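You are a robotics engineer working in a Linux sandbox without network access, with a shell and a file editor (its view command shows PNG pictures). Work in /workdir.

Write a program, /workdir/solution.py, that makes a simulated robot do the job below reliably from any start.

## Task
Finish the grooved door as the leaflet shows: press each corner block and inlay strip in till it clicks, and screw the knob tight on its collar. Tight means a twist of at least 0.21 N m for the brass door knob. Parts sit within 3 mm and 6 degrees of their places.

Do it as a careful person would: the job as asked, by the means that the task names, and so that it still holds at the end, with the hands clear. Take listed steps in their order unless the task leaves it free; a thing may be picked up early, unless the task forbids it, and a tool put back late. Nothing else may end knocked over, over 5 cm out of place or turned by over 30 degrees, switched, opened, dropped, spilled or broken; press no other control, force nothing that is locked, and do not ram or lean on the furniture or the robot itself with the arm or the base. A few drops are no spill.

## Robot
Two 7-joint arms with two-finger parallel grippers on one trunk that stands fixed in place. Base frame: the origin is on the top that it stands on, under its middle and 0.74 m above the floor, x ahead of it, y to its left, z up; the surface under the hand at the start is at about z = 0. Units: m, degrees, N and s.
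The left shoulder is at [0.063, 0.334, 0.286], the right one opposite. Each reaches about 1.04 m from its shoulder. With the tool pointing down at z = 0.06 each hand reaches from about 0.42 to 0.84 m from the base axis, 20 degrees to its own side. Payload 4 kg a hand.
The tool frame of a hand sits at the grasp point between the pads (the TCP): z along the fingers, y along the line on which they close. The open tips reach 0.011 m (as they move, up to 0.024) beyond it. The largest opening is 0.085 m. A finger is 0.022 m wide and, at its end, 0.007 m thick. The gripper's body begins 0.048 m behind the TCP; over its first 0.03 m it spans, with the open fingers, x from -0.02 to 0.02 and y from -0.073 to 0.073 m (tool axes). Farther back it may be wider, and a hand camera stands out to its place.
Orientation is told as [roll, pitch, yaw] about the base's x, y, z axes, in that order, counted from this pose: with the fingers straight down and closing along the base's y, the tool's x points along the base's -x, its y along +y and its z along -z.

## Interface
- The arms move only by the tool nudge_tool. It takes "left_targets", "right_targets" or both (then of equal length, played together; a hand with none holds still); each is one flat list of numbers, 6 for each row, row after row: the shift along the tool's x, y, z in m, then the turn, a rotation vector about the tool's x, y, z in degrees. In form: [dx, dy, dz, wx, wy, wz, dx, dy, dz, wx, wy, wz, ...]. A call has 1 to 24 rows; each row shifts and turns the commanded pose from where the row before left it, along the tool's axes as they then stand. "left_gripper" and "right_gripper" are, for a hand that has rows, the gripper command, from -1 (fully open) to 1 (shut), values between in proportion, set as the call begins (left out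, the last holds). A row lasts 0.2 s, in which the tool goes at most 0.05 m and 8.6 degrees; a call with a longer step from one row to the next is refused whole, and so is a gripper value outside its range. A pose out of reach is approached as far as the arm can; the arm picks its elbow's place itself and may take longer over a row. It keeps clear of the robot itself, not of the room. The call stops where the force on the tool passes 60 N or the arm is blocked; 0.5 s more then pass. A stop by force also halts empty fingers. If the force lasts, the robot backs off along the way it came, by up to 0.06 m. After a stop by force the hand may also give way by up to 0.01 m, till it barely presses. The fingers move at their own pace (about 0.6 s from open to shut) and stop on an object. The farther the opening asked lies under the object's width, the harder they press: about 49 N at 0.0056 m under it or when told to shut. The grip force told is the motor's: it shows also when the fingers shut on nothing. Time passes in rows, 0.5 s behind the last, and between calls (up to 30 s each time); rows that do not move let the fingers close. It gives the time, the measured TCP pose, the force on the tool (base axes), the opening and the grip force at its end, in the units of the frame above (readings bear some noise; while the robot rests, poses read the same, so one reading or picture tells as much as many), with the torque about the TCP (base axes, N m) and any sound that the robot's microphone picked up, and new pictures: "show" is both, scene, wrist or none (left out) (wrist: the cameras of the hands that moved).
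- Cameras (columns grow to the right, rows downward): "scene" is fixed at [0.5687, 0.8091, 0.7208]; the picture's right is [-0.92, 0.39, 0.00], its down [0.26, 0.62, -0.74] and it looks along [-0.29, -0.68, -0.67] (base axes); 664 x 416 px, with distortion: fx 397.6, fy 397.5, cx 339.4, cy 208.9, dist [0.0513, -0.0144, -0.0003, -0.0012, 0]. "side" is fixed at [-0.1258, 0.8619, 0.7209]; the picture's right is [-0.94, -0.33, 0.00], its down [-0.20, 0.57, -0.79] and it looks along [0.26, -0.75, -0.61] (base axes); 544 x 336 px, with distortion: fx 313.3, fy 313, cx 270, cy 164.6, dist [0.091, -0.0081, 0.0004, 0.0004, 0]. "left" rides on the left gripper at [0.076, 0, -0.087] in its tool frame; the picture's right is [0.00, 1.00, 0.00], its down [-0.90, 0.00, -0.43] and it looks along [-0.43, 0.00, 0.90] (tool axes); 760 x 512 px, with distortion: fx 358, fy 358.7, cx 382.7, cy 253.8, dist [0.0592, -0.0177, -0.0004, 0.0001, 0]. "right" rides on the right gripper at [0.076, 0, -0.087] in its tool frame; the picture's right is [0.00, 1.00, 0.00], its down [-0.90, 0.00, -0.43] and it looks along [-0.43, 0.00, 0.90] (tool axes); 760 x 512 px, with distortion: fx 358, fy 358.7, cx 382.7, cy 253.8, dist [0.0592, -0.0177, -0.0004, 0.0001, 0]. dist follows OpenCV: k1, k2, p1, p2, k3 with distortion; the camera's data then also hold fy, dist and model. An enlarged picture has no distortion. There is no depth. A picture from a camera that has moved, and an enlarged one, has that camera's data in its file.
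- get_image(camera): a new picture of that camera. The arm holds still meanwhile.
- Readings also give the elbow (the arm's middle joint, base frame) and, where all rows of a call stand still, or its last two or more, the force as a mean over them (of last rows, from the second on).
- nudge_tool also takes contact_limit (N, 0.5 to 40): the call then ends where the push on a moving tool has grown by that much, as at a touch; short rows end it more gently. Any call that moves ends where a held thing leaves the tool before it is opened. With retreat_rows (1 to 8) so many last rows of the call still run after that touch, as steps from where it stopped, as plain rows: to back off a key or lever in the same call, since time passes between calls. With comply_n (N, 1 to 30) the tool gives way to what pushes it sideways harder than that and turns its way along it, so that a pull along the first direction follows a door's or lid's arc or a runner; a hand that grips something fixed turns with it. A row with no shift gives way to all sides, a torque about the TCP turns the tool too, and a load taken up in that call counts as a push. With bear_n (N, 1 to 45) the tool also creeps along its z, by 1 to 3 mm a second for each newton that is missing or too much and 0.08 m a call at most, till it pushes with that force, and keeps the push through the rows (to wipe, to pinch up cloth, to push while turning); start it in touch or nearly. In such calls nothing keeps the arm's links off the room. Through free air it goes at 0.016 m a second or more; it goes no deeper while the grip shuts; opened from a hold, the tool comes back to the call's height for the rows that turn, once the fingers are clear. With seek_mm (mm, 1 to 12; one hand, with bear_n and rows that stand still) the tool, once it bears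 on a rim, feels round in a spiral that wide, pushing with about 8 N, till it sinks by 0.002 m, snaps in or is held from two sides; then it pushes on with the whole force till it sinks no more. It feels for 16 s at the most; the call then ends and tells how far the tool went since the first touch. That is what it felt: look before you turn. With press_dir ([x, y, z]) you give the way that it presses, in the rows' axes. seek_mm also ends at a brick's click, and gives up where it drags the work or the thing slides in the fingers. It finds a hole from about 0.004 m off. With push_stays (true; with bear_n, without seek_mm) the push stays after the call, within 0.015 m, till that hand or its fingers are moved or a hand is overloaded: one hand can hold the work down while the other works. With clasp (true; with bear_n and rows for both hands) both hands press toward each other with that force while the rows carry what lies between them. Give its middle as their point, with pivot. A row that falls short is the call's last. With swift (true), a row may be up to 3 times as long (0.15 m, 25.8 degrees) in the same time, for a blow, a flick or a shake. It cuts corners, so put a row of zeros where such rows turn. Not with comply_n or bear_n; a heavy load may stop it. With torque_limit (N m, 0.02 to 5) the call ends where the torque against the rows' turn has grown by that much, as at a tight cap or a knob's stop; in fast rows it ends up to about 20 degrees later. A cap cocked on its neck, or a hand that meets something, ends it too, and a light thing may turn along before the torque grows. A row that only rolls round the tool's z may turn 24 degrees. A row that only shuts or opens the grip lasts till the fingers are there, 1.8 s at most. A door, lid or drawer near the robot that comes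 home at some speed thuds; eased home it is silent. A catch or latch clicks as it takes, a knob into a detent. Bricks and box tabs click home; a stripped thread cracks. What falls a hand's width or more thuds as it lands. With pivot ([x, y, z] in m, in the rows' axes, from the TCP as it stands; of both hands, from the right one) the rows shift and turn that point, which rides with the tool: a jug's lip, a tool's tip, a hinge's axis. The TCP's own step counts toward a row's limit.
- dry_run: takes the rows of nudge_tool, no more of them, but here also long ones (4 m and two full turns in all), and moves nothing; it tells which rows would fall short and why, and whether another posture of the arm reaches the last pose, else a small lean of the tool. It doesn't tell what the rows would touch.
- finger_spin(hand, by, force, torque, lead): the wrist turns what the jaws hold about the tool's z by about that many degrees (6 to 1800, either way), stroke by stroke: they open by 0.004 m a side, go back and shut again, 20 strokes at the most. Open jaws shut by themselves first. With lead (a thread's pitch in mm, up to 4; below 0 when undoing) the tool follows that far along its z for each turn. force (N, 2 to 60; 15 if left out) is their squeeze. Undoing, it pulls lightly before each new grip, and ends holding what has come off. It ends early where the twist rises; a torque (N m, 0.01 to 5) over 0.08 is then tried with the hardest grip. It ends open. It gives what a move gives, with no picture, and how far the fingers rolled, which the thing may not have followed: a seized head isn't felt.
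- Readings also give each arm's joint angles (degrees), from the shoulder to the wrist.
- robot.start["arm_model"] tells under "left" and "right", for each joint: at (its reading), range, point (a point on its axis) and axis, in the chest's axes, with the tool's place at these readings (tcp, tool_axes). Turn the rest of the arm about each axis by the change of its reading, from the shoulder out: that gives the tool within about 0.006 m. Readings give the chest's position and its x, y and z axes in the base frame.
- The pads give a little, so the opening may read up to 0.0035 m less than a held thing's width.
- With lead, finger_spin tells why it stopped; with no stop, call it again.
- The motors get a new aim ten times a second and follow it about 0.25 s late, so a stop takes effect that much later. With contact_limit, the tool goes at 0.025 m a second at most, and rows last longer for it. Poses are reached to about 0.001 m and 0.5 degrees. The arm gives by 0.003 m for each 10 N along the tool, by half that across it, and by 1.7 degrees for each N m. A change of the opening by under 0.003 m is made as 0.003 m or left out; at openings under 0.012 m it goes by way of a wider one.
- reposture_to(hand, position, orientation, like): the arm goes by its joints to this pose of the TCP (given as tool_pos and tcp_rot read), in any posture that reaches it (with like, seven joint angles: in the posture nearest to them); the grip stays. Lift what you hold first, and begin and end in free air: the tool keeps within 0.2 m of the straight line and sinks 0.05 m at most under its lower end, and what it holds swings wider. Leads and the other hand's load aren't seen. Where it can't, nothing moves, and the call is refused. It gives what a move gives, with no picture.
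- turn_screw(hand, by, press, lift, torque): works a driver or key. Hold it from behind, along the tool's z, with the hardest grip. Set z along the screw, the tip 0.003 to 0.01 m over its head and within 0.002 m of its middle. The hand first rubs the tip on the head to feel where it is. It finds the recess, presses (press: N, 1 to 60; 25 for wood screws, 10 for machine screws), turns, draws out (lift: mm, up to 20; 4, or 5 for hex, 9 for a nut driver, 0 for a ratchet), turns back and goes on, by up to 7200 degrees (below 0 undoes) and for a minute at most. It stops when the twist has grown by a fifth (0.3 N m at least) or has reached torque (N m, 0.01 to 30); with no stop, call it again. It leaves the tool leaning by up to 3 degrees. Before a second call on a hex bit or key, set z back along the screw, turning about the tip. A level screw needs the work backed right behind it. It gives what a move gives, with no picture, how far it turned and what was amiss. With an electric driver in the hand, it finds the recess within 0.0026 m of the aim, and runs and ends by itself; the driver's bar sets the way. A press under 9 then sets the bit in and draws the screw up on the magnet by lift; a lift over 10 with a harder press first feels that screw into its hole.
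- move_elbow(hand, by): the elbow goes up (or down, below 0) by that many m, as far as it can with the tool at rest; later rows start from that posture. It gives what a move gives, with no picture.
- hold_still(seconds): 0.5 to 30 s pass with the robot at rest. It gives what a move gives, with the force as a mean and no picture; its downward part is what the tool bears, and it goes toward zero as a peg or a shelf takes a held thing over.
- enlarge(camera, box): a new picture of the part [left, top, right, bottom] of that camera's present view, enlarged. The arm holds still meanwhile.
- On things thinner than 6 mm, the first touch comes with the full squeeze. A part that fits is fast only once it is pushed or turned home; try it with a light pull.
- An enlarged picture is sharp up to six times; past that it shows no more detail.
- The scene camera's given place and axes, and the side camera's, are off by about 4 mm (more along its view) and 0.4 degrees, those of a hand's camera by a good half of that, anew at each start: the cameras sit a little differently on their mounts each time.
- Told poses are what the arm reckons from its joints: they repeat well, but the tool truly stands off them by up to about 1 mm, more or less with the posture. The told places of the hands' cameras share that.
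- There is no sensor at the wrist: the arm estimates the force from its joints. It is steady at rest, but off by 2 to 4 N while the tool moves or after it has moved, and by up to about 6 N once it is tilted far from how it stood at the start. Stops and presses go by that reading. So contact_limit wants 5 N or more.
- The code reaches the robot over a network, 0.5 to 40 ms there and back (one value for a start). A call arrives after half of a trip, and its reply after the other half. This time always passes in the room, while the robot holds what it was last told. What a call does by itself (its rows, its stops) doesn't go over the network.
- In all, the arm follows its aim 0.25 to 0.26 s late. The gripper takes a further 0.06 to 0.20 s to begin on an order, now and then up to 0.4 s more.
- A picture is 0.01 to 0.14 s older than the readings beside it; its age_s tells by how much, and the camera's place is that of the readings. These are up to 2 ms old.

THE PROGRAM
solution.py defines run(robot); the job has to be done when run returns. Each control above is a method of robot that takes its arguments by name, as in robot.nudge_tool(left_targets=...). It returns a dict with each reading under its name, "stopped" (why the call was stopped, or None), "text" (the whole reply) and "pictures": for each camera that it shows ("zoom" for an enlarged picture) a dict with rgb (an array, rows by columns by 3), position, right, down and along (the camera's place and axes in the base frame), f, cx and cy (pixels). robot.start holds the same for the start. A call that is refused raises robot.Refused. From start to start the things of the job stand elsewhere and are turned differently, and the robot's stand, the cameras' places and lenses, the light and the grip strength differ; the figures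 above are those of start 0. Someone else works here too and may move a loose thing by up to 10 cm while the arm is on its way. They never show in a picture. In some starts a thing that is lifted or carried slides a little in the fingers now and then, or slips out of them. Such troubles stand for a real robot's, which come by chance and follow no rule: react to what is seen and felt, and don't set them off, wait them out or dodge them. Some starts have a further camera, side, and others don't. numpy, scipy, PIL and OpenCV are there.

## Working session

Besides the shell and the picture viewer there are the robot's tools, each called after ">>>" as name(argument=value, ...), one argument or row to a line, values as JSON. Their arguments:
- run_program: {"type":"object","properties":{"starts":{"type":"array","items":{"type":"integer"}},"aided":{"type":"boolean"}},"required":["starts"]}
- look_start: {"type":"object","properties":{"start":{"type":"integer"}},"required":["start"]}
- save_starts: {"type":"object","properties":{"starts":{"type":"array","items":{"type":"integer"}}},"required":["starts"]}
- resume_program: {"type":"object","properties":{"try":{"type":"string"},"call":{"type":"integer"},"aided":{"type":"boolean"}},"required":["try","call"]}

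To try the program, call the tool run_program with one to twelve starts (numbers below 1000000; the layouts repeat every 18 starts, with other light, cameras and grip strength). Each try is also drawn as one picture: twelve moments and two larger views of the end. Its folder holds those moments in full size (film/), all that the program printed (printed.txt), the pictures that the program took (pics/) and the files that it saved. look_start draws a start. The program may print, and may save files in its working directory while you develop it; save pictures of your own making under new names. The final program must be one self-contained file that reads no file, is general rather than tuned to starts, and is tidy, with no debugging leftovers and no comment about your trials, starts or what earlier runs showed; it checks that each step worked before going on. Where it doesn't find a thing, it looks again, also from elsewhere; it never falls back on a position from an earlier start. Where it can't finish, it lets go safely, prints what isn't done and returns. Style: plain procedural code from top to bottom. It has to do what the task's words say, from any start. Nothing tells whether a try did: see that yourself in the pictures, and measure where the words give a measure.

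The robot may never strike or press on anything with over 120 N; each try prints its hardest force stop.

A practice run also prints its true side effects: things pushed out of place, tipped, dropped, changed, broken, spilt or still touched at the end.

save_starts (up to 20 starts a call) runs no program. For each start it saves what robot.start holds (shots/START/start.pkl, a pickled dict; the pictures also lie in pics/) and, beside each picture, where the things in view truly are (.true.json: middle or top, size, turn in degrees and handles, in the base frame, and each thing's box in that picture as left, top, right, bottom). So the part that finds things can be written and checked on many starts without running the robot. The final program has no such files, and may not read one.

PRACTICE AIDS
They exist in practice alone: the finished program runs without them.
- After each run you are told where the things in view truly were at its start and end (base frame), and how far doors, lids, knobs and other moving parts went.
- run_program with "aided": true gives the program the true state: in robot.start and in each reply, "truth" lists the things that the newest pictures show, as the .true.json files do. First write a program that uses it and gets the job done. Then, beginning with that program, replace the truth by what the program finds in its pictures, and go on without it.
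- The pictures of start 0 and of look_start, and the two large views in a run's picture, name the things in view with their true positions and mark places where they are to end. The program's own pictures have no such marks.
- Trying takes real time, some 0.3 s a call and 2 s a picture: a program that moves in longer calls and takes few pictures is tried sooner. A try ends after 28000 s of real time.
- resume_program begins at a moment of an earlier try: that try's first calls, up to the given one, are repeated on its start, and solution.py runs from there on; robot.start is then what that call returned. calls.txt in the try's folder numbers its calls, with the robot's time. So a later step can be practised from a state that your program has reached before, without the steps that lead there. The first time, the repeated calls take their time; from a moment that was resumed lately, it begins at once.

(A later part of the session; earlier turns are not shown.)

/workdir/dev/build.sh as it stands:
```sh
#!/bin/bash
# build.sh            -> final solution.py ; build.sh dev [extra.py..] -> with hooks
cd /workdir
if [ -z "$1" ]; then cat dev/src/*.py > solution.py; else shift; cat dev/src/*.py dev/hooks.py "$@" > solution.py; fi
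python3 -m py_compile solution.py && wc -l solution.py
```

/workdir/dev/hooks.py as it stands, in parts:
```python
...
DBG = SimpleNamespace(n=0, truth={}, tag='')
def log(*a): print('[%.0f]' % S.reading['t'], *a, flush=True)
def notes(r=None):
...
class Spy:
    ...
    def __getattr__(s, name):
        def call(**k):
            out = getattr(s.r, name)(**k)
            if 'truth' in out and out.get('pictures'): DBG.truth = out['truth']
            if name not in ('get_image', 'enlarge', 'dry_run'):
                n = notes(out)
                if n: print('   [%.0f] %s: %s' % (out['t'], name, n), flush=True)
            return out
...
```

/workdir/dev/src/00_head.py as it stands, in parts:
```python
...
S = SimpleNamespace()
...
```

>>> run_program(
  starts=[18,22,25,29,30,31],
  aided=true,
)

```text
start 18: the program ran to its end; ended at 120 s after 59 calls; force stops 0; side effects: none; picture: runs/007_start18/film.png
truly, at the start (base frame, m): knob collar middle [0.092, -0.224, 0.004], turned -107.0 degrees; corner block middle [0.125, -0.425, 0.008], turned 88.0 degrees; corner block middle [0.422, -0.094, 0.008], turned 166.0 degrees; corner block middle [0.418, -0.139, 0.008], turned -172.0 degrees; corner block middle [0.344, -0.225, 0.009], turned -172.0 degrees; long inlay strip middle [0.28, 0.26, 0.014], turned 0.0 degrees; long inlay strip middle [0.32, 0.231, 0.006], turned -180.0 degrees; short inlay strip middle [0.389, -0.469, 0.006], turned 32.0 degrees; short inlay strip middle [0.263, -0.532, 0.006], turned 60.0 degrees; brass inlay strip middle [0.277, 0.485, 0.006], turned -88.0 degrees; brass door knob middle [0.306, -0.463, 0.015], turned -176.0 degrees; leaflet middle [0.573, 0.039, 0.133], turned -90.0 degrees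; grooved laminate door middle [0.28, 0.0, 0.018], turned -90.0 degrees; short strip board middle [0.307, -0.287, 0.006], turned -93.0 degrees
truly, at the end (base frame, m): knob collar middle [0.092, -0.224, 0.004], turned -107.0 degrees; corner block middle [0.125, -0.425, 0.008], turned 88.0 degrees; corner block middle [0.422, -0.094, 0.008], turned 166.0 degrees; corner block middle [0.418, -0.139, 0.008], turned -172.0 degrees; corner block middle [0.344, -0.225, 0.009], turned -172.0 degrees; long inlay strip middle [0.28, 0.26, 0.014], turned 0.0 degrees; long inlay strip middle [0.32, 0.231, 0.006], turned -180.0 degrees; short inlay strip middle [0.389, -0.469, 0.006], turned 32.0 degrees; short inlay strip middle [0.263, -0.532, 0.006], turned 60.0 degrees; brass inlay strip middle [0.277, 0.485, 0.006], turned -88.0 degrees; brass door knob middle [0.306, -0.463, 0.015], turned -176.0 degrees; short strip board middle [0.307, -0.287, 0.006], turned -93.0 degrees; long strip board middle [0.28, 0.305, 0.006], turned -90.0 degrees
[0] left True [-0.489  -1.0548 -5.5742 -0.      0.0005  0.0034] [-60.2182   7.1774   0.     120.9225   0.      51.9001   0.2182]
[0] right True [ 3.0731 -1.0945  1.7965  0.0008 -0.001  -0.0046] [-30.2175   7.1838   0.     120.922    0.      51.8942   0.2175]
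[0] plan 10 0.8408842086791992
[14] left [-14.   3.   0. 103.   5.  72. -71.] [26. -1. 28.  1. -1. -0.  2.]
[17] left [-20.  29.   0.  67.  -2.  80.  27.] [ 9.  1. 17. -0. -9.  1.  6.]
[19] left [-14.  -6.   0. 112.  -4.  72.  59.] [ 8. -1.  7.  1.  1. -1. -1.]
[21] left [ 29.  -9.   0. 118. -15.  66.  74.] [-14.   0. -12.  -0.  -2.   1.   3.]
[26] reposture left [-51.2 -39.3  51.8 120.8  14.6  88.   96.4] -> [-129.  -12.   15.  120.   -5.   84.  147.]
[30] left [-129.  -12.   15.  120.   -5.   84.  147.] [ 7. -1.  5.  0.  1. -0. -2.]
[37] right [ 129.   -4.  -15.  112.    8.   84. -146.] [-66.  -9. -51.  -1.  -8.  -1.  18.]
[43] right [  12.   30.    0.   68.   11.   92. -131.] [-4.  0. -8. -0.  3.  1. -3.]
[46] right [ -11.    6.    0.  102.   15.   74. -101.] [-4.  0. -5. -0.  1.  0. -1.]
[47] right [-22. -22.   0. 125.  15.  76. -86.] [ 2. -0.  1.  0.  0.  0. -2.]
[52] right [ 54. -16.   0. 121.  10.  63. -42.] [-30.  -1. -20.  -1.  -9.  -1.  13.]
[63] reposture left [ 46.   48.9 -49.1  97.   31.4  37.6  32. ] -> [ 75.  38.   0.  98. -29.  37.  83.]
[68] close knob collar left [ 75.1  38.1   0.2  97.7 -29.   37.8  82.1]
[80] close corner block right [-69.9  15.1   6.7 142.3  -9.5  42.5 174.8]
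[85] close corner block right [ 12.4  33.8 -29.1 103.6  21.   48.2 128.4]
[86] close corner block right [  5.8  31.  -30.2 108.7  20.8  45.8 132.9]
[88] close corner block right [ -6.7  20.9 -33.  126.8  19.2  36.7 139.9]
[98] reposture left [ 93.7  45.4 101.  136.3 -50.1  65.4 -51.9] -> [  30.   11.    0.  135.    0.   35. -120.]
[103] close long inlay strip left [  31.3   10.7    0.7  134.5    0.    35.  -120.8]
[105] close long inlay strip left [  23.5   16.2    2.1  132.6   -1.5   31.1 -110. ]
[110] close short inlay strip right [-19.9  22.    4.5 120.2  -2.5  37.9  57.9]
[111] close short inlay strip right [-66.6  17.4 -24.8 130.8  12.6  33.9  92.5]
[117] close brass inlay strip left [-34.4  14.2   2.4 135.9  -0.9  30.   35.8]
[120] close brass door knob right [-34.7  13.7  -7.9 131.8   3.1  34.6 -20.6]

start 22: the program ran to its end; ended at 124 s after 58 calls; force stops 0; side effects: none; picture: runs/007_start22/film.png
truly, at the start (base frame, m): knob collar middle [0.63, -0.236, 0.004], turned 33.0 degrees; corner block middle [0.165, -0.353, 0.008], turned -85.0 degrees; corner block middle [0.534, -0.294, 0.008], turned 0.0 degrees; corner block middle [0.159, -0.29, 0.008], turned -57.0 degrees; corner block middle [0.617, -0.21, 0.009], turned 32.0 degrees; long inlay strip middle [0.298, 0.274, 0.006], turned 180.0 degrees; long inlay strip middle [0.33, 0.355, 0.014], turned 0.0 degrees; short inlay strip middle [0.366, -0.17, 0.008], turned -90.0 degrees; short inlay strip middle [0.291, -0.387, 0.006], turned 61.0 degrees; brass inlay strip middle [0.292, 0.508, 0.006], turned -164.0 degrees; brass door knob middle [0.461, -0.414, 0.015], turned 161.0 degrees; leaflet middle [0.59, 0.09, 0.133], turned -97.0 degrees; grooved laminate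 door middle [0.33, 0.05, 0.018], turned -90.0 degrees; short strip board middle [0.348, -0.243, 0.006], turned -90.0 degrees
truly, at the end (base frame, m): knob collar middle [0.63, -0.236, 0.004], turned 33.0 degrees; corner block middle [0.165, -0.353, 0.008], turned -85.0 degrees; corner block middle [0.534, -0.294, 0.008], turned 0.0 degrees; corner block middle [0.159, -0.29, 0.008], turned -57.0 degrees; corner block middle [0.617, -0.21, 0.009], turned 32.0 degrees; long inlay strip middle [0.298, 0.274, 0.006], turned 180.0 degrees; long inlay strip middle [0.33, 0.355, 0.014], turned 0.0 degrees; short inlay strip middle [0.366, -0.17, 0.008], turned -90.0 degrees; short inlay strip middle [0.291, -0.387, 0.006], turned 61.0 degrees; brass inlay strip middle [0.292, 0.508, 0.006], turned -164.0 degrees; brass door knob middle [0.461, -0.414, 0.015], turned 161.0 degrees; short strip board middle [0.348, -0.243, 0.006], turned -90.0 degrees; long strip board middle [0.33, 0.355, 0.006], turned -90.0 degrees
[0] left True [-0.7007 -0.719   1.0769 -0.     -0.0028 -0.0047] [-60.2296   7.1834   0.     120.9089   0.      51.9078   0.2296]
[0] right True [-1.6614  0.8046 -2.0457  0.0007  0.0005  0.0014] [-15.2244   7.1828   0.     120.9061   0.      51.9111   0.2244]
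[0] plan 9 0.5502691268920898
[14] left [-69. -15.   0. 117.  -2.  73.  25.] [25. -2. 18.  1.  6. -0. -9.]
[16] left [-27. -13.   0. 119. -14.  67.  66.] [12. -0.  9.  0.  3. -1. -4.]
[18] left [-14.   6.   0. 102. -15.  66.  72.] [ 5.  0.  6. -1. -1.  1.  1.]
[20] left [-47.  12.   0.  90.  -4.  80. 129.] [13. -0. 16.  1. -4.  0.  4.]
[28] right [  66.   16.    0.   91.   11.   84. -135.] [ 42.   6.  60.   1. -16.  -1.  20.]
[31] right [ -2.   8.   0.  97.   5.  75. -90.] [ 57.   6.  71.   2. -13.   1.  16.]
[35] right [ 94.  -4.   0. 113.  16.  67. -78.] [23. -1. 21.  1.  2.  1. -3.]
[40] reposture right [  31.1  -33.9   22.2  124.6   17.    88.7 -104.1] -> [-25. -27.   0. 124.   5.  81. -67.]
[44] right [-25. -27.   0. 124.   5.  81. -67.] [-0. -0. -0. -0. -0. -0.  0.]
[48] right [ 2. 21.  0. 83. -3. 61.  9.] [-5.  0. -8. -0.  4.  0. -3.]
[50] close knob collar right [ 13.1  45.8   6.8  74.4  -5.7  60.1 -50.2]
[62] close corner block left [ 59.7  56.9 -27.5  60.5   6.8  56.2  57.9]
[72] close corner block right [  8.5  34.1   5.8  97.5  -4.2  48.7 -46.1]
[82] close corner block left [ 79.8  55.1   6.7  57.8  -5.9  67.2 -73.4]
[94] close corner block right [  22.9   43.9   22.9   86.1  -19.7   54.  -129.2]
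[104] close long inlay strip left [  3.3  12.1 -10.3 138.1   4.7  30.   72.4]
[105] close long inlay strip left [-13.5  13.4  -7.6 132.5   2.6  34.2  94.1]
[113] close short inlay strip right [  5.4  24.9 -28.3 120.4  18.7  39.   44.1]
[116] close short inlay strip right [-33.6  12.9 -21.  138.8   8.9  29.3  66.2]
[120] close brass inlay strip left [ -8.6  18.   35.  131.  -17.4  35.5 -49.7]
[124] close brass door knob right [-12.1  27.1  -0.6 109.5   0.7  43.9 -34. ]

start 25: the program ran to its end; ended at 98 s after 52 calls; force stops 0; side effects: none; picture: runs/007_start25/film.png
truly, at the start (base frame, m): knob collar middle [0.198, -0.642, 0.004], turned 135.0 degrees; corner block middle [0.073, -0.577, 0.008], turned 151.0 degrees; corner block middle [0.292, -0.651, 0.008], turned 112.0 degrees; corner block middle [0.365, -0.711, 0.008], turned 26.0 degrees; corner block middle [0.358, -0.653, 0.008], turned -115.0 degrees; long inlay strip middle [0.294, 0.163, 0.006], turned -9.0 degrees; long inlay strip middle [0.242, 0.041, 0.014], turned 1.0 degrees; short inlay strip middle [0.03, -0.675, 0.006], turned 98.0 degrees; short inlay strip middle [0.034, -0.216, 0.006], turned -16.0 degrees; brass inlay strip middle [0.241, 0.086, 0.014], turned 1.0 degrees; brass door knob middle [0.039, -0.506, 0.015], turned -124.0 degrees; leaflet middle [0.499, -0.253, 0.133], turned -93.0 degrees; long strip board middle [0.242, 0.041, 0.006], turned -89.0 degrees; grooved laminate door middle [0.23, -0.25, 0.018], turned -90.0 degrees; short strip board middle [0.248, -0.543, 0.006], turned -90.0 degrees
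truly, at the end (base frame, m): knob collar middle [0.198, -0.642, 0.004], turned 135.0 degrees; corner block middle [0.073, -0.577, 0.008], turned 151.0 degrees; corner block middle [0.292, -0.651, 0.008], turned 112.0 degrees; corner block middle [0.365, -0.711, 0.008], turned 26.0 degrees; corner block middle [0.358, -0.653, 0.008], turned -115.0 degrees; long inlay strip middle [0.294, 0.163, 0.006], turned -9.0 degrees; long inlay strip middle [0.242, 0.041, 0.014], turned 1.0 degrees; short inlay strip middle [0.03, -0.675, 0.006], turned 98.0 degrees; short inlay strip middle [0.034, -0.216, 0.006], turned -16.0 degrees; brass inlay strip middle [0.241, 0.086, 0.014], turned 1.0 degrees; brass door knob middle [0.039, -0.506, 0.015], turned -124.0 degrees; short strip board middle [0.248, -0.543, 0.006], turned -90.0 degrees; grooved laminate door middle [0.23, -0.25, 0.018], turned -90.0 degrees
[0] left True [-1.6567  2.8192  2.0336  0.0008  0.0005 -0.0007] [-60.2158   7.1751   0.     120.8972   0.      51.9277   0.2158]
[0] right True [-0.9017  2.0665  0.3958 -0.0002  0.001   0.0031] [-60.2141   7.158    0.     120.8924   0.      51.9496   0.2141]
[0] plan 10 1.3193466663360596
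[9] left [ 79. -31. -15. 123.  -4.  82. -39.] [-2. -1. -1.  0. -1.  0.  2.]
[13] left [21. 24.  0. 75. -5. 80. 67.] [ 17.   1.  28.   1. -11.   2.   9.]
[16] left [ 45.  12.   0.  95. -15.  77. 108.] [ 8. -0. 10.  0. -2.  0.  2.]
[18] left [ 77.  24.   0.  77. -12.  88. 131.] [-4.  0. -7. -0.  3. -0. -3.]
[21] left [ 27.  20.   0.  80.  -3.  84. 147.] [ 7.  0. 11. -0. -4.  1.  4.]
[33] right [ -16.   20.    0.   84.    9.   88. -143.] [ -9.   1. -13.  -0.   4.   1.  -4.]
[36] right [ -73.    3.    0.  106.   11.   82. -135.] [14. -0. 15.  0. -1. -0.  1.]
[39] right [-50.  14.   0.  88.   3.  74. -42.] [-4.  1. -6. -1.  2.  1. -2.]
[42] right [-30.  23.   0.  80.  -6.  63.  24.] [-19.   3. -29.  -1.  16.   0. -12.]
[46] right [-104.   -0.    0.  105.   -4.   78.  128.] [-10.   0. -10.   0.  -0.  -0.   1.]
[49] close knob collar right [-71.6  22.1  -6.7 122.1   4.9  36.5  16.3]
[52] close corner block right [-79.4  19.8  19.3 134.3 -14.6  27.8 -24.6]
[54] close corner block right [-39.5  26.7  19.6 113.1 -12.7  41.9 -68.1]
[56] close corner block right [-38.8  36.4  19.3  94.3 -14.5  52.1 -71.1]
[58] close corner block right [-33.5  31.1  19.9 104.7 -14.3  46.5 -74.6]
[66] close long inlay strip left [ 54.8  15.9  23.7 131.9 -11.5  33.8  76.8]
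[67] close long inlay strip left [ 74.9  20.8  21.9 121.8 -12.   39.6  43.9]
[74] close short inlay strip right [-82.6  21.8  16.5 121.9 -10.   37.4  24.3]
[86] close short inlay strip left [94.2 43.5 -6.1 84.5  5.7 52.4 94. ]
[90] close brass inlay strip left [ 72.7  16.6  24.1 128.7 -11.7  36.6  48.8]
[98] close brass door knob right [-115.5   19.3   -3.   132.3   -9.5   47.4  164.9]

start 29: the program ran to its end; ended at 94 s after 52 calls; force stops 0; side effects: none; picture: runs/007_start29/film.png
truly, at the start (base frame, m): knob collar middle [0.448, -0.281, 0.004], turned 103.0 degrees; corner block middle [0.464, -0.154, 0.008], turned -163.0 degrees; corner block middle [0.497, -0.094, 0.008], turned -149.0 degrees; corner block middle [0.307, -0.119, 0.009], turned 98.0 degrees; corner block middle [0.283, -0.288, 0.008], turned -124.0 degrees; long inlay strip middle [0.262, 0.355, 0.014], turned 8.0 degrees; long inlay strip middle [0.256, 0.399, 0.014], turned 8.0 degrees; short inlay strip middle [0.026, -0.176, 0.006], turned 140.0 degrees; short inlay strip middle [0.28, -0.404, 0.006], turned -102.0 degrees; brass inlay strip middle [0.247, 0.529, 0.006], turned 19.0 degrees; brass door knob middle [0.527, -0.283, 0.015], turned -179.0 degrees; leaflet middle [0.556, 0.19, 0.133], turned -95.0 degrees; short strip board middle [0.298, -0.192, 0.006], turned -90.0 degrees; grooved laminate door middle [0.28, 0.1, 0.018], turned -90.0 degrees
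truly, at the end (base frame, m): knob collar middle [0.448, -0.281, 0.004], turned 103.0 degrees; corner block middle [0.464, -0.154, 0.008], turned -163.0 degrees; corner block middle [0.497, -0.094, 0.008], turned -149.0 degrees; corner block middle [0.307, -0.119, 0.009], turned 98.0 degrees; corner block middle [0.283, -0.288, 0.008], turned -124.0 degrees; long inlay strip middle [0.262, 0.355, 0.014], turned 8.0 degrees; long inlay strip middle [0.256, 0.399, 0.014], turned 8.0 degrees; short inlay strip middle [0.28, -0.404, 0.006], turned -102.0 degrees; brass inlay strip middle [0.247, 0.529, 0.006], turned 19.0 degrees; brass door knob middle [0.527, -0.283, 0.015], turned -179.0 degrees; short strip board middle [0.298, -0.192, 0.006], turned -90.0 degrees; long strip board middle [0.256, 0.399, 0.006], turned -82.0 degrees
[0] left True [0.1492 1.4376 1.036  0.0005 0.0016 0.0045] [-60.2237   7.1578   0.     120.8811   0.      51.9611   0.2237]
[0] right True [-0.2906  0.7486  5.4439 -0.0001  0.0008  0.0011] [-15.2389   7.1501   0.     120.8831   0.      51.9668   0.2389]
[0] plan 10 0.5818154811859131
[11] left [-26.  28.   0.  68.  -5.  82.  64.] [ 7. -0. 12.  1. -6.  0.  4.]
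[13] left [-44.  -9.   0. 117. -15.  68.  75.] [17. -1. 14.  0.  3. -1. -4.]
[16] left [ 37.  -2.   0. 111. -15.  75. 107.] [-24.   1. -22.  -1.  -1.   1.   2.]
[20] left [-54. -20.  15. 120.   1.  82. 127.] [ 23.  -4.  13.   0.   5.   1. -12.]
[25] left [ 91. -19. -15. 122. -16.  86. 136.] [-37.  -7. -20.  -0.  -5.   7.  20.]
[37] right [  85.    1.    0.  103.    3.   80. -139.] [-20.   0. -20.  -1.   0.   0.  -1.]
[41] right [ 140.   -9.  -30.  114.    6.   84. -138.] [-35.  -7. -23.  -0.  -6.  -1.  15.]
[46] right [  22.    8.    0.   99.   12.   83. -132.] [16. -1. 18.  1. -2. -1.  3.]
[47] right [   0.  -23.  -15.  123.    7.   86. -119.] [ 38.   1.  21.   1.   5.   3. -19.]
[50] right [  42.   16.    0.   88.   14.   82. -118.] [ 1.  0.  2. -0. -1.  0.  1.]
[52] close knob collar right [  19.5   26.1   17.2  113.6  -11.8   41.7 -130.5]
[54] close corner block right [  36.1   30.9   17.7  103.5  -11.9   47.5 -147.5]
[56] close corner block right [  30.9   36.4    4.2   91.3   -3.2   52.6 -115.7]
[57] close corner block right [  44.    18.5    4.6  124.6   -2.4   36.8 -127.5]
[60] close corner block right [  37.1   22.4   23.4  133.3    2.    43.3 -150.8]
[66] close long inlay strip left [  63.9   31.8   67.7  133.5  -17.5   46.7 -111.3]
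[68] close long inlay strip left [  56.    29.8   68.1  136.   -15.    42.5 -104.2]
[74] close short inlay strip left [ 96.5  38.1   4.7  89.7  -3.7  52.7 -51. ]
[84] close short inlay strip right [-26.1  10.   -7.9 139.3   2.7  30.8  94. ]
[89] close brass inlay strip left [ -4.6  19.4  52.7 134.8 -26.2  36.3 -31.5]
[94] close brass door knob right [ 10.   32.3   6.6  97.5  -4.8  50.4 -46.3]

start 30: the program ran to its end; ended at 98 s after 52 calls; force stops 0; side effects: none; picture: runs/007_start30/film.png
truly, at the start (base frame, m): knob collar middle [0.347, -0.272, 0.004], turned -128.0 degrees; corner block middle [0.13, 0.101, 0.008], turned 60.0 degrees; corner block middle [0.498, -0.058, 0.01], turned 151.0 degrees; corner block middle [0.352, -0.377, 0.008], turned 101.0 degrees; corner block middle [0.592, -0.252, 0.008], turned 25.0 degrees; long inlay strip middle [0.33, 0.41, 0.014], turned 0.0 degrees; long inlay strip middle [0.215, 0.579, 0.006], turned -20.0 degrees; short inlay strip middle [0.419, -0.264, 0.006], turned -22.0 degrees; short inlay strip middle [0.168, -0.223, 0.006], turned -103.0 degrees; brass inlay strip middle [0.261, 0.372, 0.006], turned 6.0 degrees; brass door knob middle [0.263, -0.217, 0.015], turned -95.0 degrees; leaflet middle [0.594, 0.259, 0.133], turned -96.0 degrees; grooved laminate door middle [0.33, 0.15, 0.018], turned -90.0 degrees; short strip board middle [0.363, -0.114, 0.006], turned -88.0 degrees
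truly, at the end (base frame, m): knob collar middle [0.347, -0.272, 0.004], turned -128.0 degrees; corner block middle [0.13, 0.101, 0.008], turned 60.0 degrees; corner block middle [0.498, -0.058, 0.01], turned 151.0 degrees; corner block middle [0.352, -0.377, 0.008], turned 101.0 degrees; corner block middle [0.592, -0.252, 0.008], turned 25.0 degrees; long inlay strip middle [0.33, 0.41, 0.014], turned 0.0 degrees; long inlay strip middle [0.215, 0.579, 0.006], turned -20.0 degrees; short inlay strip middle [0.419, -0.264, 0.006], turned -22.0 degrees; short inlay strip middle [0.168, -0.223, 0.006], turned -103.0 degrees; brass inlay strip middle [0.261, 0.372, 0.006], turned 6.0 degrees; brass door knob middle [0.263, -0.217, 0.015], turned -95.0 degrees; short strip board middle [0.363, -0.114, 0.006], turned -88.0 degrees; long strip board middle [0.33, 0.455, 0.006], turned -90.0 degrees; grooved laminate door middle [0.33, 0.15, 0.018], turned -90.0 degrees
[0] left True [ 1.03    2.8594  1.0896  0.0008  0.0002 -0.0002] [-60.2206   7.1566   0.     120.889    0.      51.9544   0.2206]
[0] right True [-0.0193  1.6654 -3.2982  0.0001 -0.0002  0.002 ] [ -0.2151   7.1627   0.     120.8822   0.      51.9551   0.2151]
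[0] plan 8 0.5589747428894043
[15] left [-21.  14.   0.  92.  15.  69. -73.] [ 30.   2.  39.   1. -12.  -1.  12.]
[18] left [-71.  -8.  15. 112.  -2.  73.  57.] [ 44.  -7.  33.   1.  10.   0. -14.]
[21] reposture left [ -1.5 -35.7  -5.1 129.3 -14.6  76.8  51.7] -> [-47. -41. -15. 129. -25.  90.  87.]
[24] left [-47. -41. -15. 129. -25.  90.  87.] [ 1.  0. -0. -0.  0. -0. -1.]
[28] left [ 43.   3.   0. 101.  -4.  79. 136.] [-41.   3. -45.  -1.   4.  -0.  -5.]
[36] right [ 20.  -5.   0. 110.   4.  72. -54.] [-29.  -0. -26.  -1.  -3.  -0.   4.]
[42] right [ 46.  -8. -15. 112.  -7.  77. 108.] [-20.  -1. -17.  -0.  -2.   0.   4.]
[46] right [ 12.  21.   0.  80.  -4.  82. 120.] [ -7.   1. -10.  -1.   4.   0.  -3.]
[47] right [  0.  31.   0.  64.  -4.  89. 134.] [-5.  1. -8. -1.  4.  0. -3.]
[50] close knob collar right [ -5.7  20.  -21.  129.1  14.   33.  154.1]
[54] close corner block right [ 67.6  32.4 -18.6 104.2  14.2  45.6  86.3]
[57] close corner block right [ 20.2  41.  -19.3  86.3  15.1  55.2 136.7]
[62] close corner block right [  2.7  17.4  15.9 130.4  -8.5  33.3  64.5]
[65] close corner block right [  4.4  38.5   2.2  98.1 -28.8  31.3  65.4]
[70] close long inlay strip left [  4.   14.8  24.2 132.2  -9.8  34.8 -62.4]
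[72] close long inlay strip left [-40.5  17.3  22.6 130.7 -12.4  34.2   2.3]
[74] close short inlay strip right [ 29.6  25.   24.8 119.1 -15.9  39.3 -16.5]
[84] close short inlay strip left [  82.9   44.4    7.7   76.4   -6.5   59.7 -151. ]
[89] close brass inlay strip left [  38.7   21.2   33.9  135.7    4.6   39.6 -135.3]
[98] close brass door knob right [  5.3  24.8 -21.6 130.8   0.5  44.2 153.4]

start 31: the program ran to its end; ended at 74 s after 49 calls; force stops 0; side effects: none; picture: runs/007_start31/film.png
truly, at the start (base frame, m): knob collar middle [0.111, -0.219, 0.004], turned 39.0 degrees; corner block middle [0.528, -0.164, 0.008], turned -134.0 degrees; corner block middle [0.455, -0.115, 0.014], turned -90.0 degrees; corner block middle [0.478, -0.014, 0.008], turned 34.0 degrees; corner block middle [0.357, -0.073, 0.009], turned -170.0 degrees; long inlay strip middle [0.381, 0.4, 0.014], turned 5.0 degrees; long inlay strip middle [0.185, 0.611, 0.006], turned 165.0 degrees; short inlay strip middle [0.298, -0.3, 0.006], turned -135.0 degrees; short inlay strip middle [0.469, -0.237, 0.006], turned -86.0 degrees; brass inlay strip middle [0.373, 0.49, 0.014], turned 5.0 degrees; brass door knob middle [0.38, -0.304, 0.015], turned -126.0 degrees; leaflet middle [0.614, 0.15, 0.133], turned -90.0 degrees; short strip board middle [0.348, -0.142, 0.006], turned -90.0 degrees; grooved laminate door middle [0.33, 0.15, 0.018], turned -90.0 degrees; long strip board middle [0.377, 0.445, 0.006], turned -85.0 degrees
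truly, at the end (base frame, m): knob collar middle [0.111, -0.219, 0.004], turned 39.0 degrees; corner block middle [0.528, -0.164, 0.008], turned -134.0 degrees; corner block middle [0.455, -0.115, 0.014], turned -90.0 degrees; corner block middle [0.478, -0.014, 0.008], turned 34.0 degrees; corner block middle [0.357, -0.073, 0.009], turned -170.0 degrees; long inlay strip middle [0.381, 0.4, 0.014], turned 5.0 degrees; long inlay strip middle [0.185, 0.611, 0.006], turned 165.0 degrees; short inlay strip middle [0.298, -0.3, 0.006], turned -135.0 degrees; short inlay strip middle [0.469, -0.237, 0.006], turned -86.0 degrees; brass inlay strip middle [0.373, 0.49, 0.014], turned 5.0 degrees; brass door knob middle [0.38, -0.304, 0.015], turned -126.0 degrees; short strip board middle [0.348, -0.142, 0.006], turned -90.0 degrees; long strip board middle [0.377, 0.445, 0.006], turned -85.0 degrees
[0] left True [-0.7122  0.1854  2.9145  0.0002 -0.0009 -0.0021] [-60.2258   7.1786   0.     120.8941   0.      51.9272   0.2258]
[0] right True [-1.297  -0.1799  0.8738  0.0005 -0.001  -0.0021] [ -0.1956   7.1574   0.     120.8989   0.      51.9437   0.1956]
[0] plan 9 0.8926646709442139
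[12] left [-14.  32.   0.  60.  -3.  83.  32.] [-4.  0. -8. -0.  5. -0. -3.]
[15] left [-35. -13.   0. 119. -16.  74.  91.] [-6. -0. -4.  0. -1.  0.  2.]
[16] left [  9.  -6.   0. 114. -16.  72.  93.] [-28.   0. -25.  -1.  -3.   2.   4.]
[20] left [-49.  15.   0.  87.  -4.  81. 131.] [-2.  0. -2.  0.  0. -0. -0.]
[23] left [-79.  -0.   0. 105.  -4.  79. 131.] [12. -0. 12.  0. -0.  0. -0.]
[29] right [15. 25.  0. 77.  2. 64. -7.] [-16.   3. -26.  -1.  14.   2. -10.]
[31] right [ 15.   8.   0. 100. -12.  62.  49.] [-38.   4. -46.  -0.  11.  -2. -10.]
[32] right [  8.  -9.   0. 113.  -4.  74.  60.] [-41.  -2. -33.  -1.  -6.   2.  10.]
[34] right [  9. -14.   0. 120. -14.  66.  61.] [-42.  -2. -30.  -1. -10.   5.  15.]
[39] close knob collar right [ 10.   30.6 -60.  138.4  24.3  47.2 134.6]
[42] close corner block right [ -3.5  43.5 -39.   89.8  30.9  58.  135.3]
[44] close corner block right [  2.4  38.  -40.3  99.8  29.9  52.9 125.1]
[45] close corner block right [ 16.   46.5 -37.9  83.2  30.6  61.3 119.5]
[47] close corner block right [ 12.   32.3 -40.  111.3  28.3  46.  112.3]
[55] close long inlay strip left [  1.6  18.8  16.9 124.   -8.6  38.  -73.8]
[58] close long inlay strip left [-51.6  17.7  17.7 128.1  -9.   35.5   1.1]
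[62] close short inlay strip right [  5.5  19.4  -9.  134.6   7.2  26.2  24.8]
[64] close short inlay strip right [ -4.2  31.4 -23.  106.4  16.4  45.8  66.5]
[70] close brass inlay strip left [-15.2  20.9  15.1 119.8  -8.5  40.3 -58.9]
[74] close brass door knob right [  8.3  17.8   3.9 125.2  -1.5  37.4 -48.6]
```

```bash
cd /workdir; ls -la --time-style=full-iso runs/007_start*/printed.txt; ls -la --time-style=full-iso runs/007_start18/v00[1-3].pkl runs/007_start22/v001.pkl
```

```text
-rw-r--r-- 1 agent agent 2295 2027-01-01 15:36:02.998195493 +0000 runs/007_start18/printed.txt
-rw-r--r-- 1 agent agent 1960 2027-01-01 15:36:11.346195845 +0000 runs/007_start22/printed.txt
-rw-r--r-- 1 agent agent 1941 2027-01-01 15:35:57.178195247 +0000 runs/007_start25/printed.txt
-rw-r--r-- 1 agent agent 2020 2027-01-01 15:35:55.338195169 +0000 runs/007_start29/printed.txt
-rw-r--r-- 1 agent agent 1904 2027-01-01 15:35:48.838194895 +0000 runs/007_start30/printed.txt
-rw-r--r-- 1 agent agent 1850 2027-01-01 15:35:41.362194580 +0000 runs/007_start31/printed.txt
-rw-r--r-- 1 agent agent 448074 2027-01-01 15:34:45.923777622 +0000 runs/007_start18/v001.pkl
-rw-r--r-- 1 agent agent 404014 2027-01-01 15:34:45.953311093 +0000 runs/007_start18/v002.pkl
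-rw-r--r-- 1 agent agent 455736 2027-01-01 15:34:46.832950902 +0000 runs/007_start18/v003.pkl
-rw-r--r-- 1 agent agent 559741 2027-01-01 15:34:53.582702840 +0000 runs/007_start22/v001.pkl
```

```bash
cd /workdir; python3 - <<'E'
p='dev/hooks.py'; s=open(p).read()
s=s.replace("def log(*a): print('[%.0f]' % S.reading['t'], *a, flush=True)","LOGF = open('log.txt', 'a')\ndef log(*a): print('[%.0f]' % S.reading['t'], *a, file=LOGF, flush=True)")
s=s.replace("print('   [%.0f] %s: %s' % (out['t'], name, n), flush=True)","print('   [%.0f] %s: %s' % (out['t'], name, n), file=LOGF, flush=True)")
open(p,'w').write(s)
E
dev/build.sh dev dev/exp_survey.py
```

```text
857 solution.py
```

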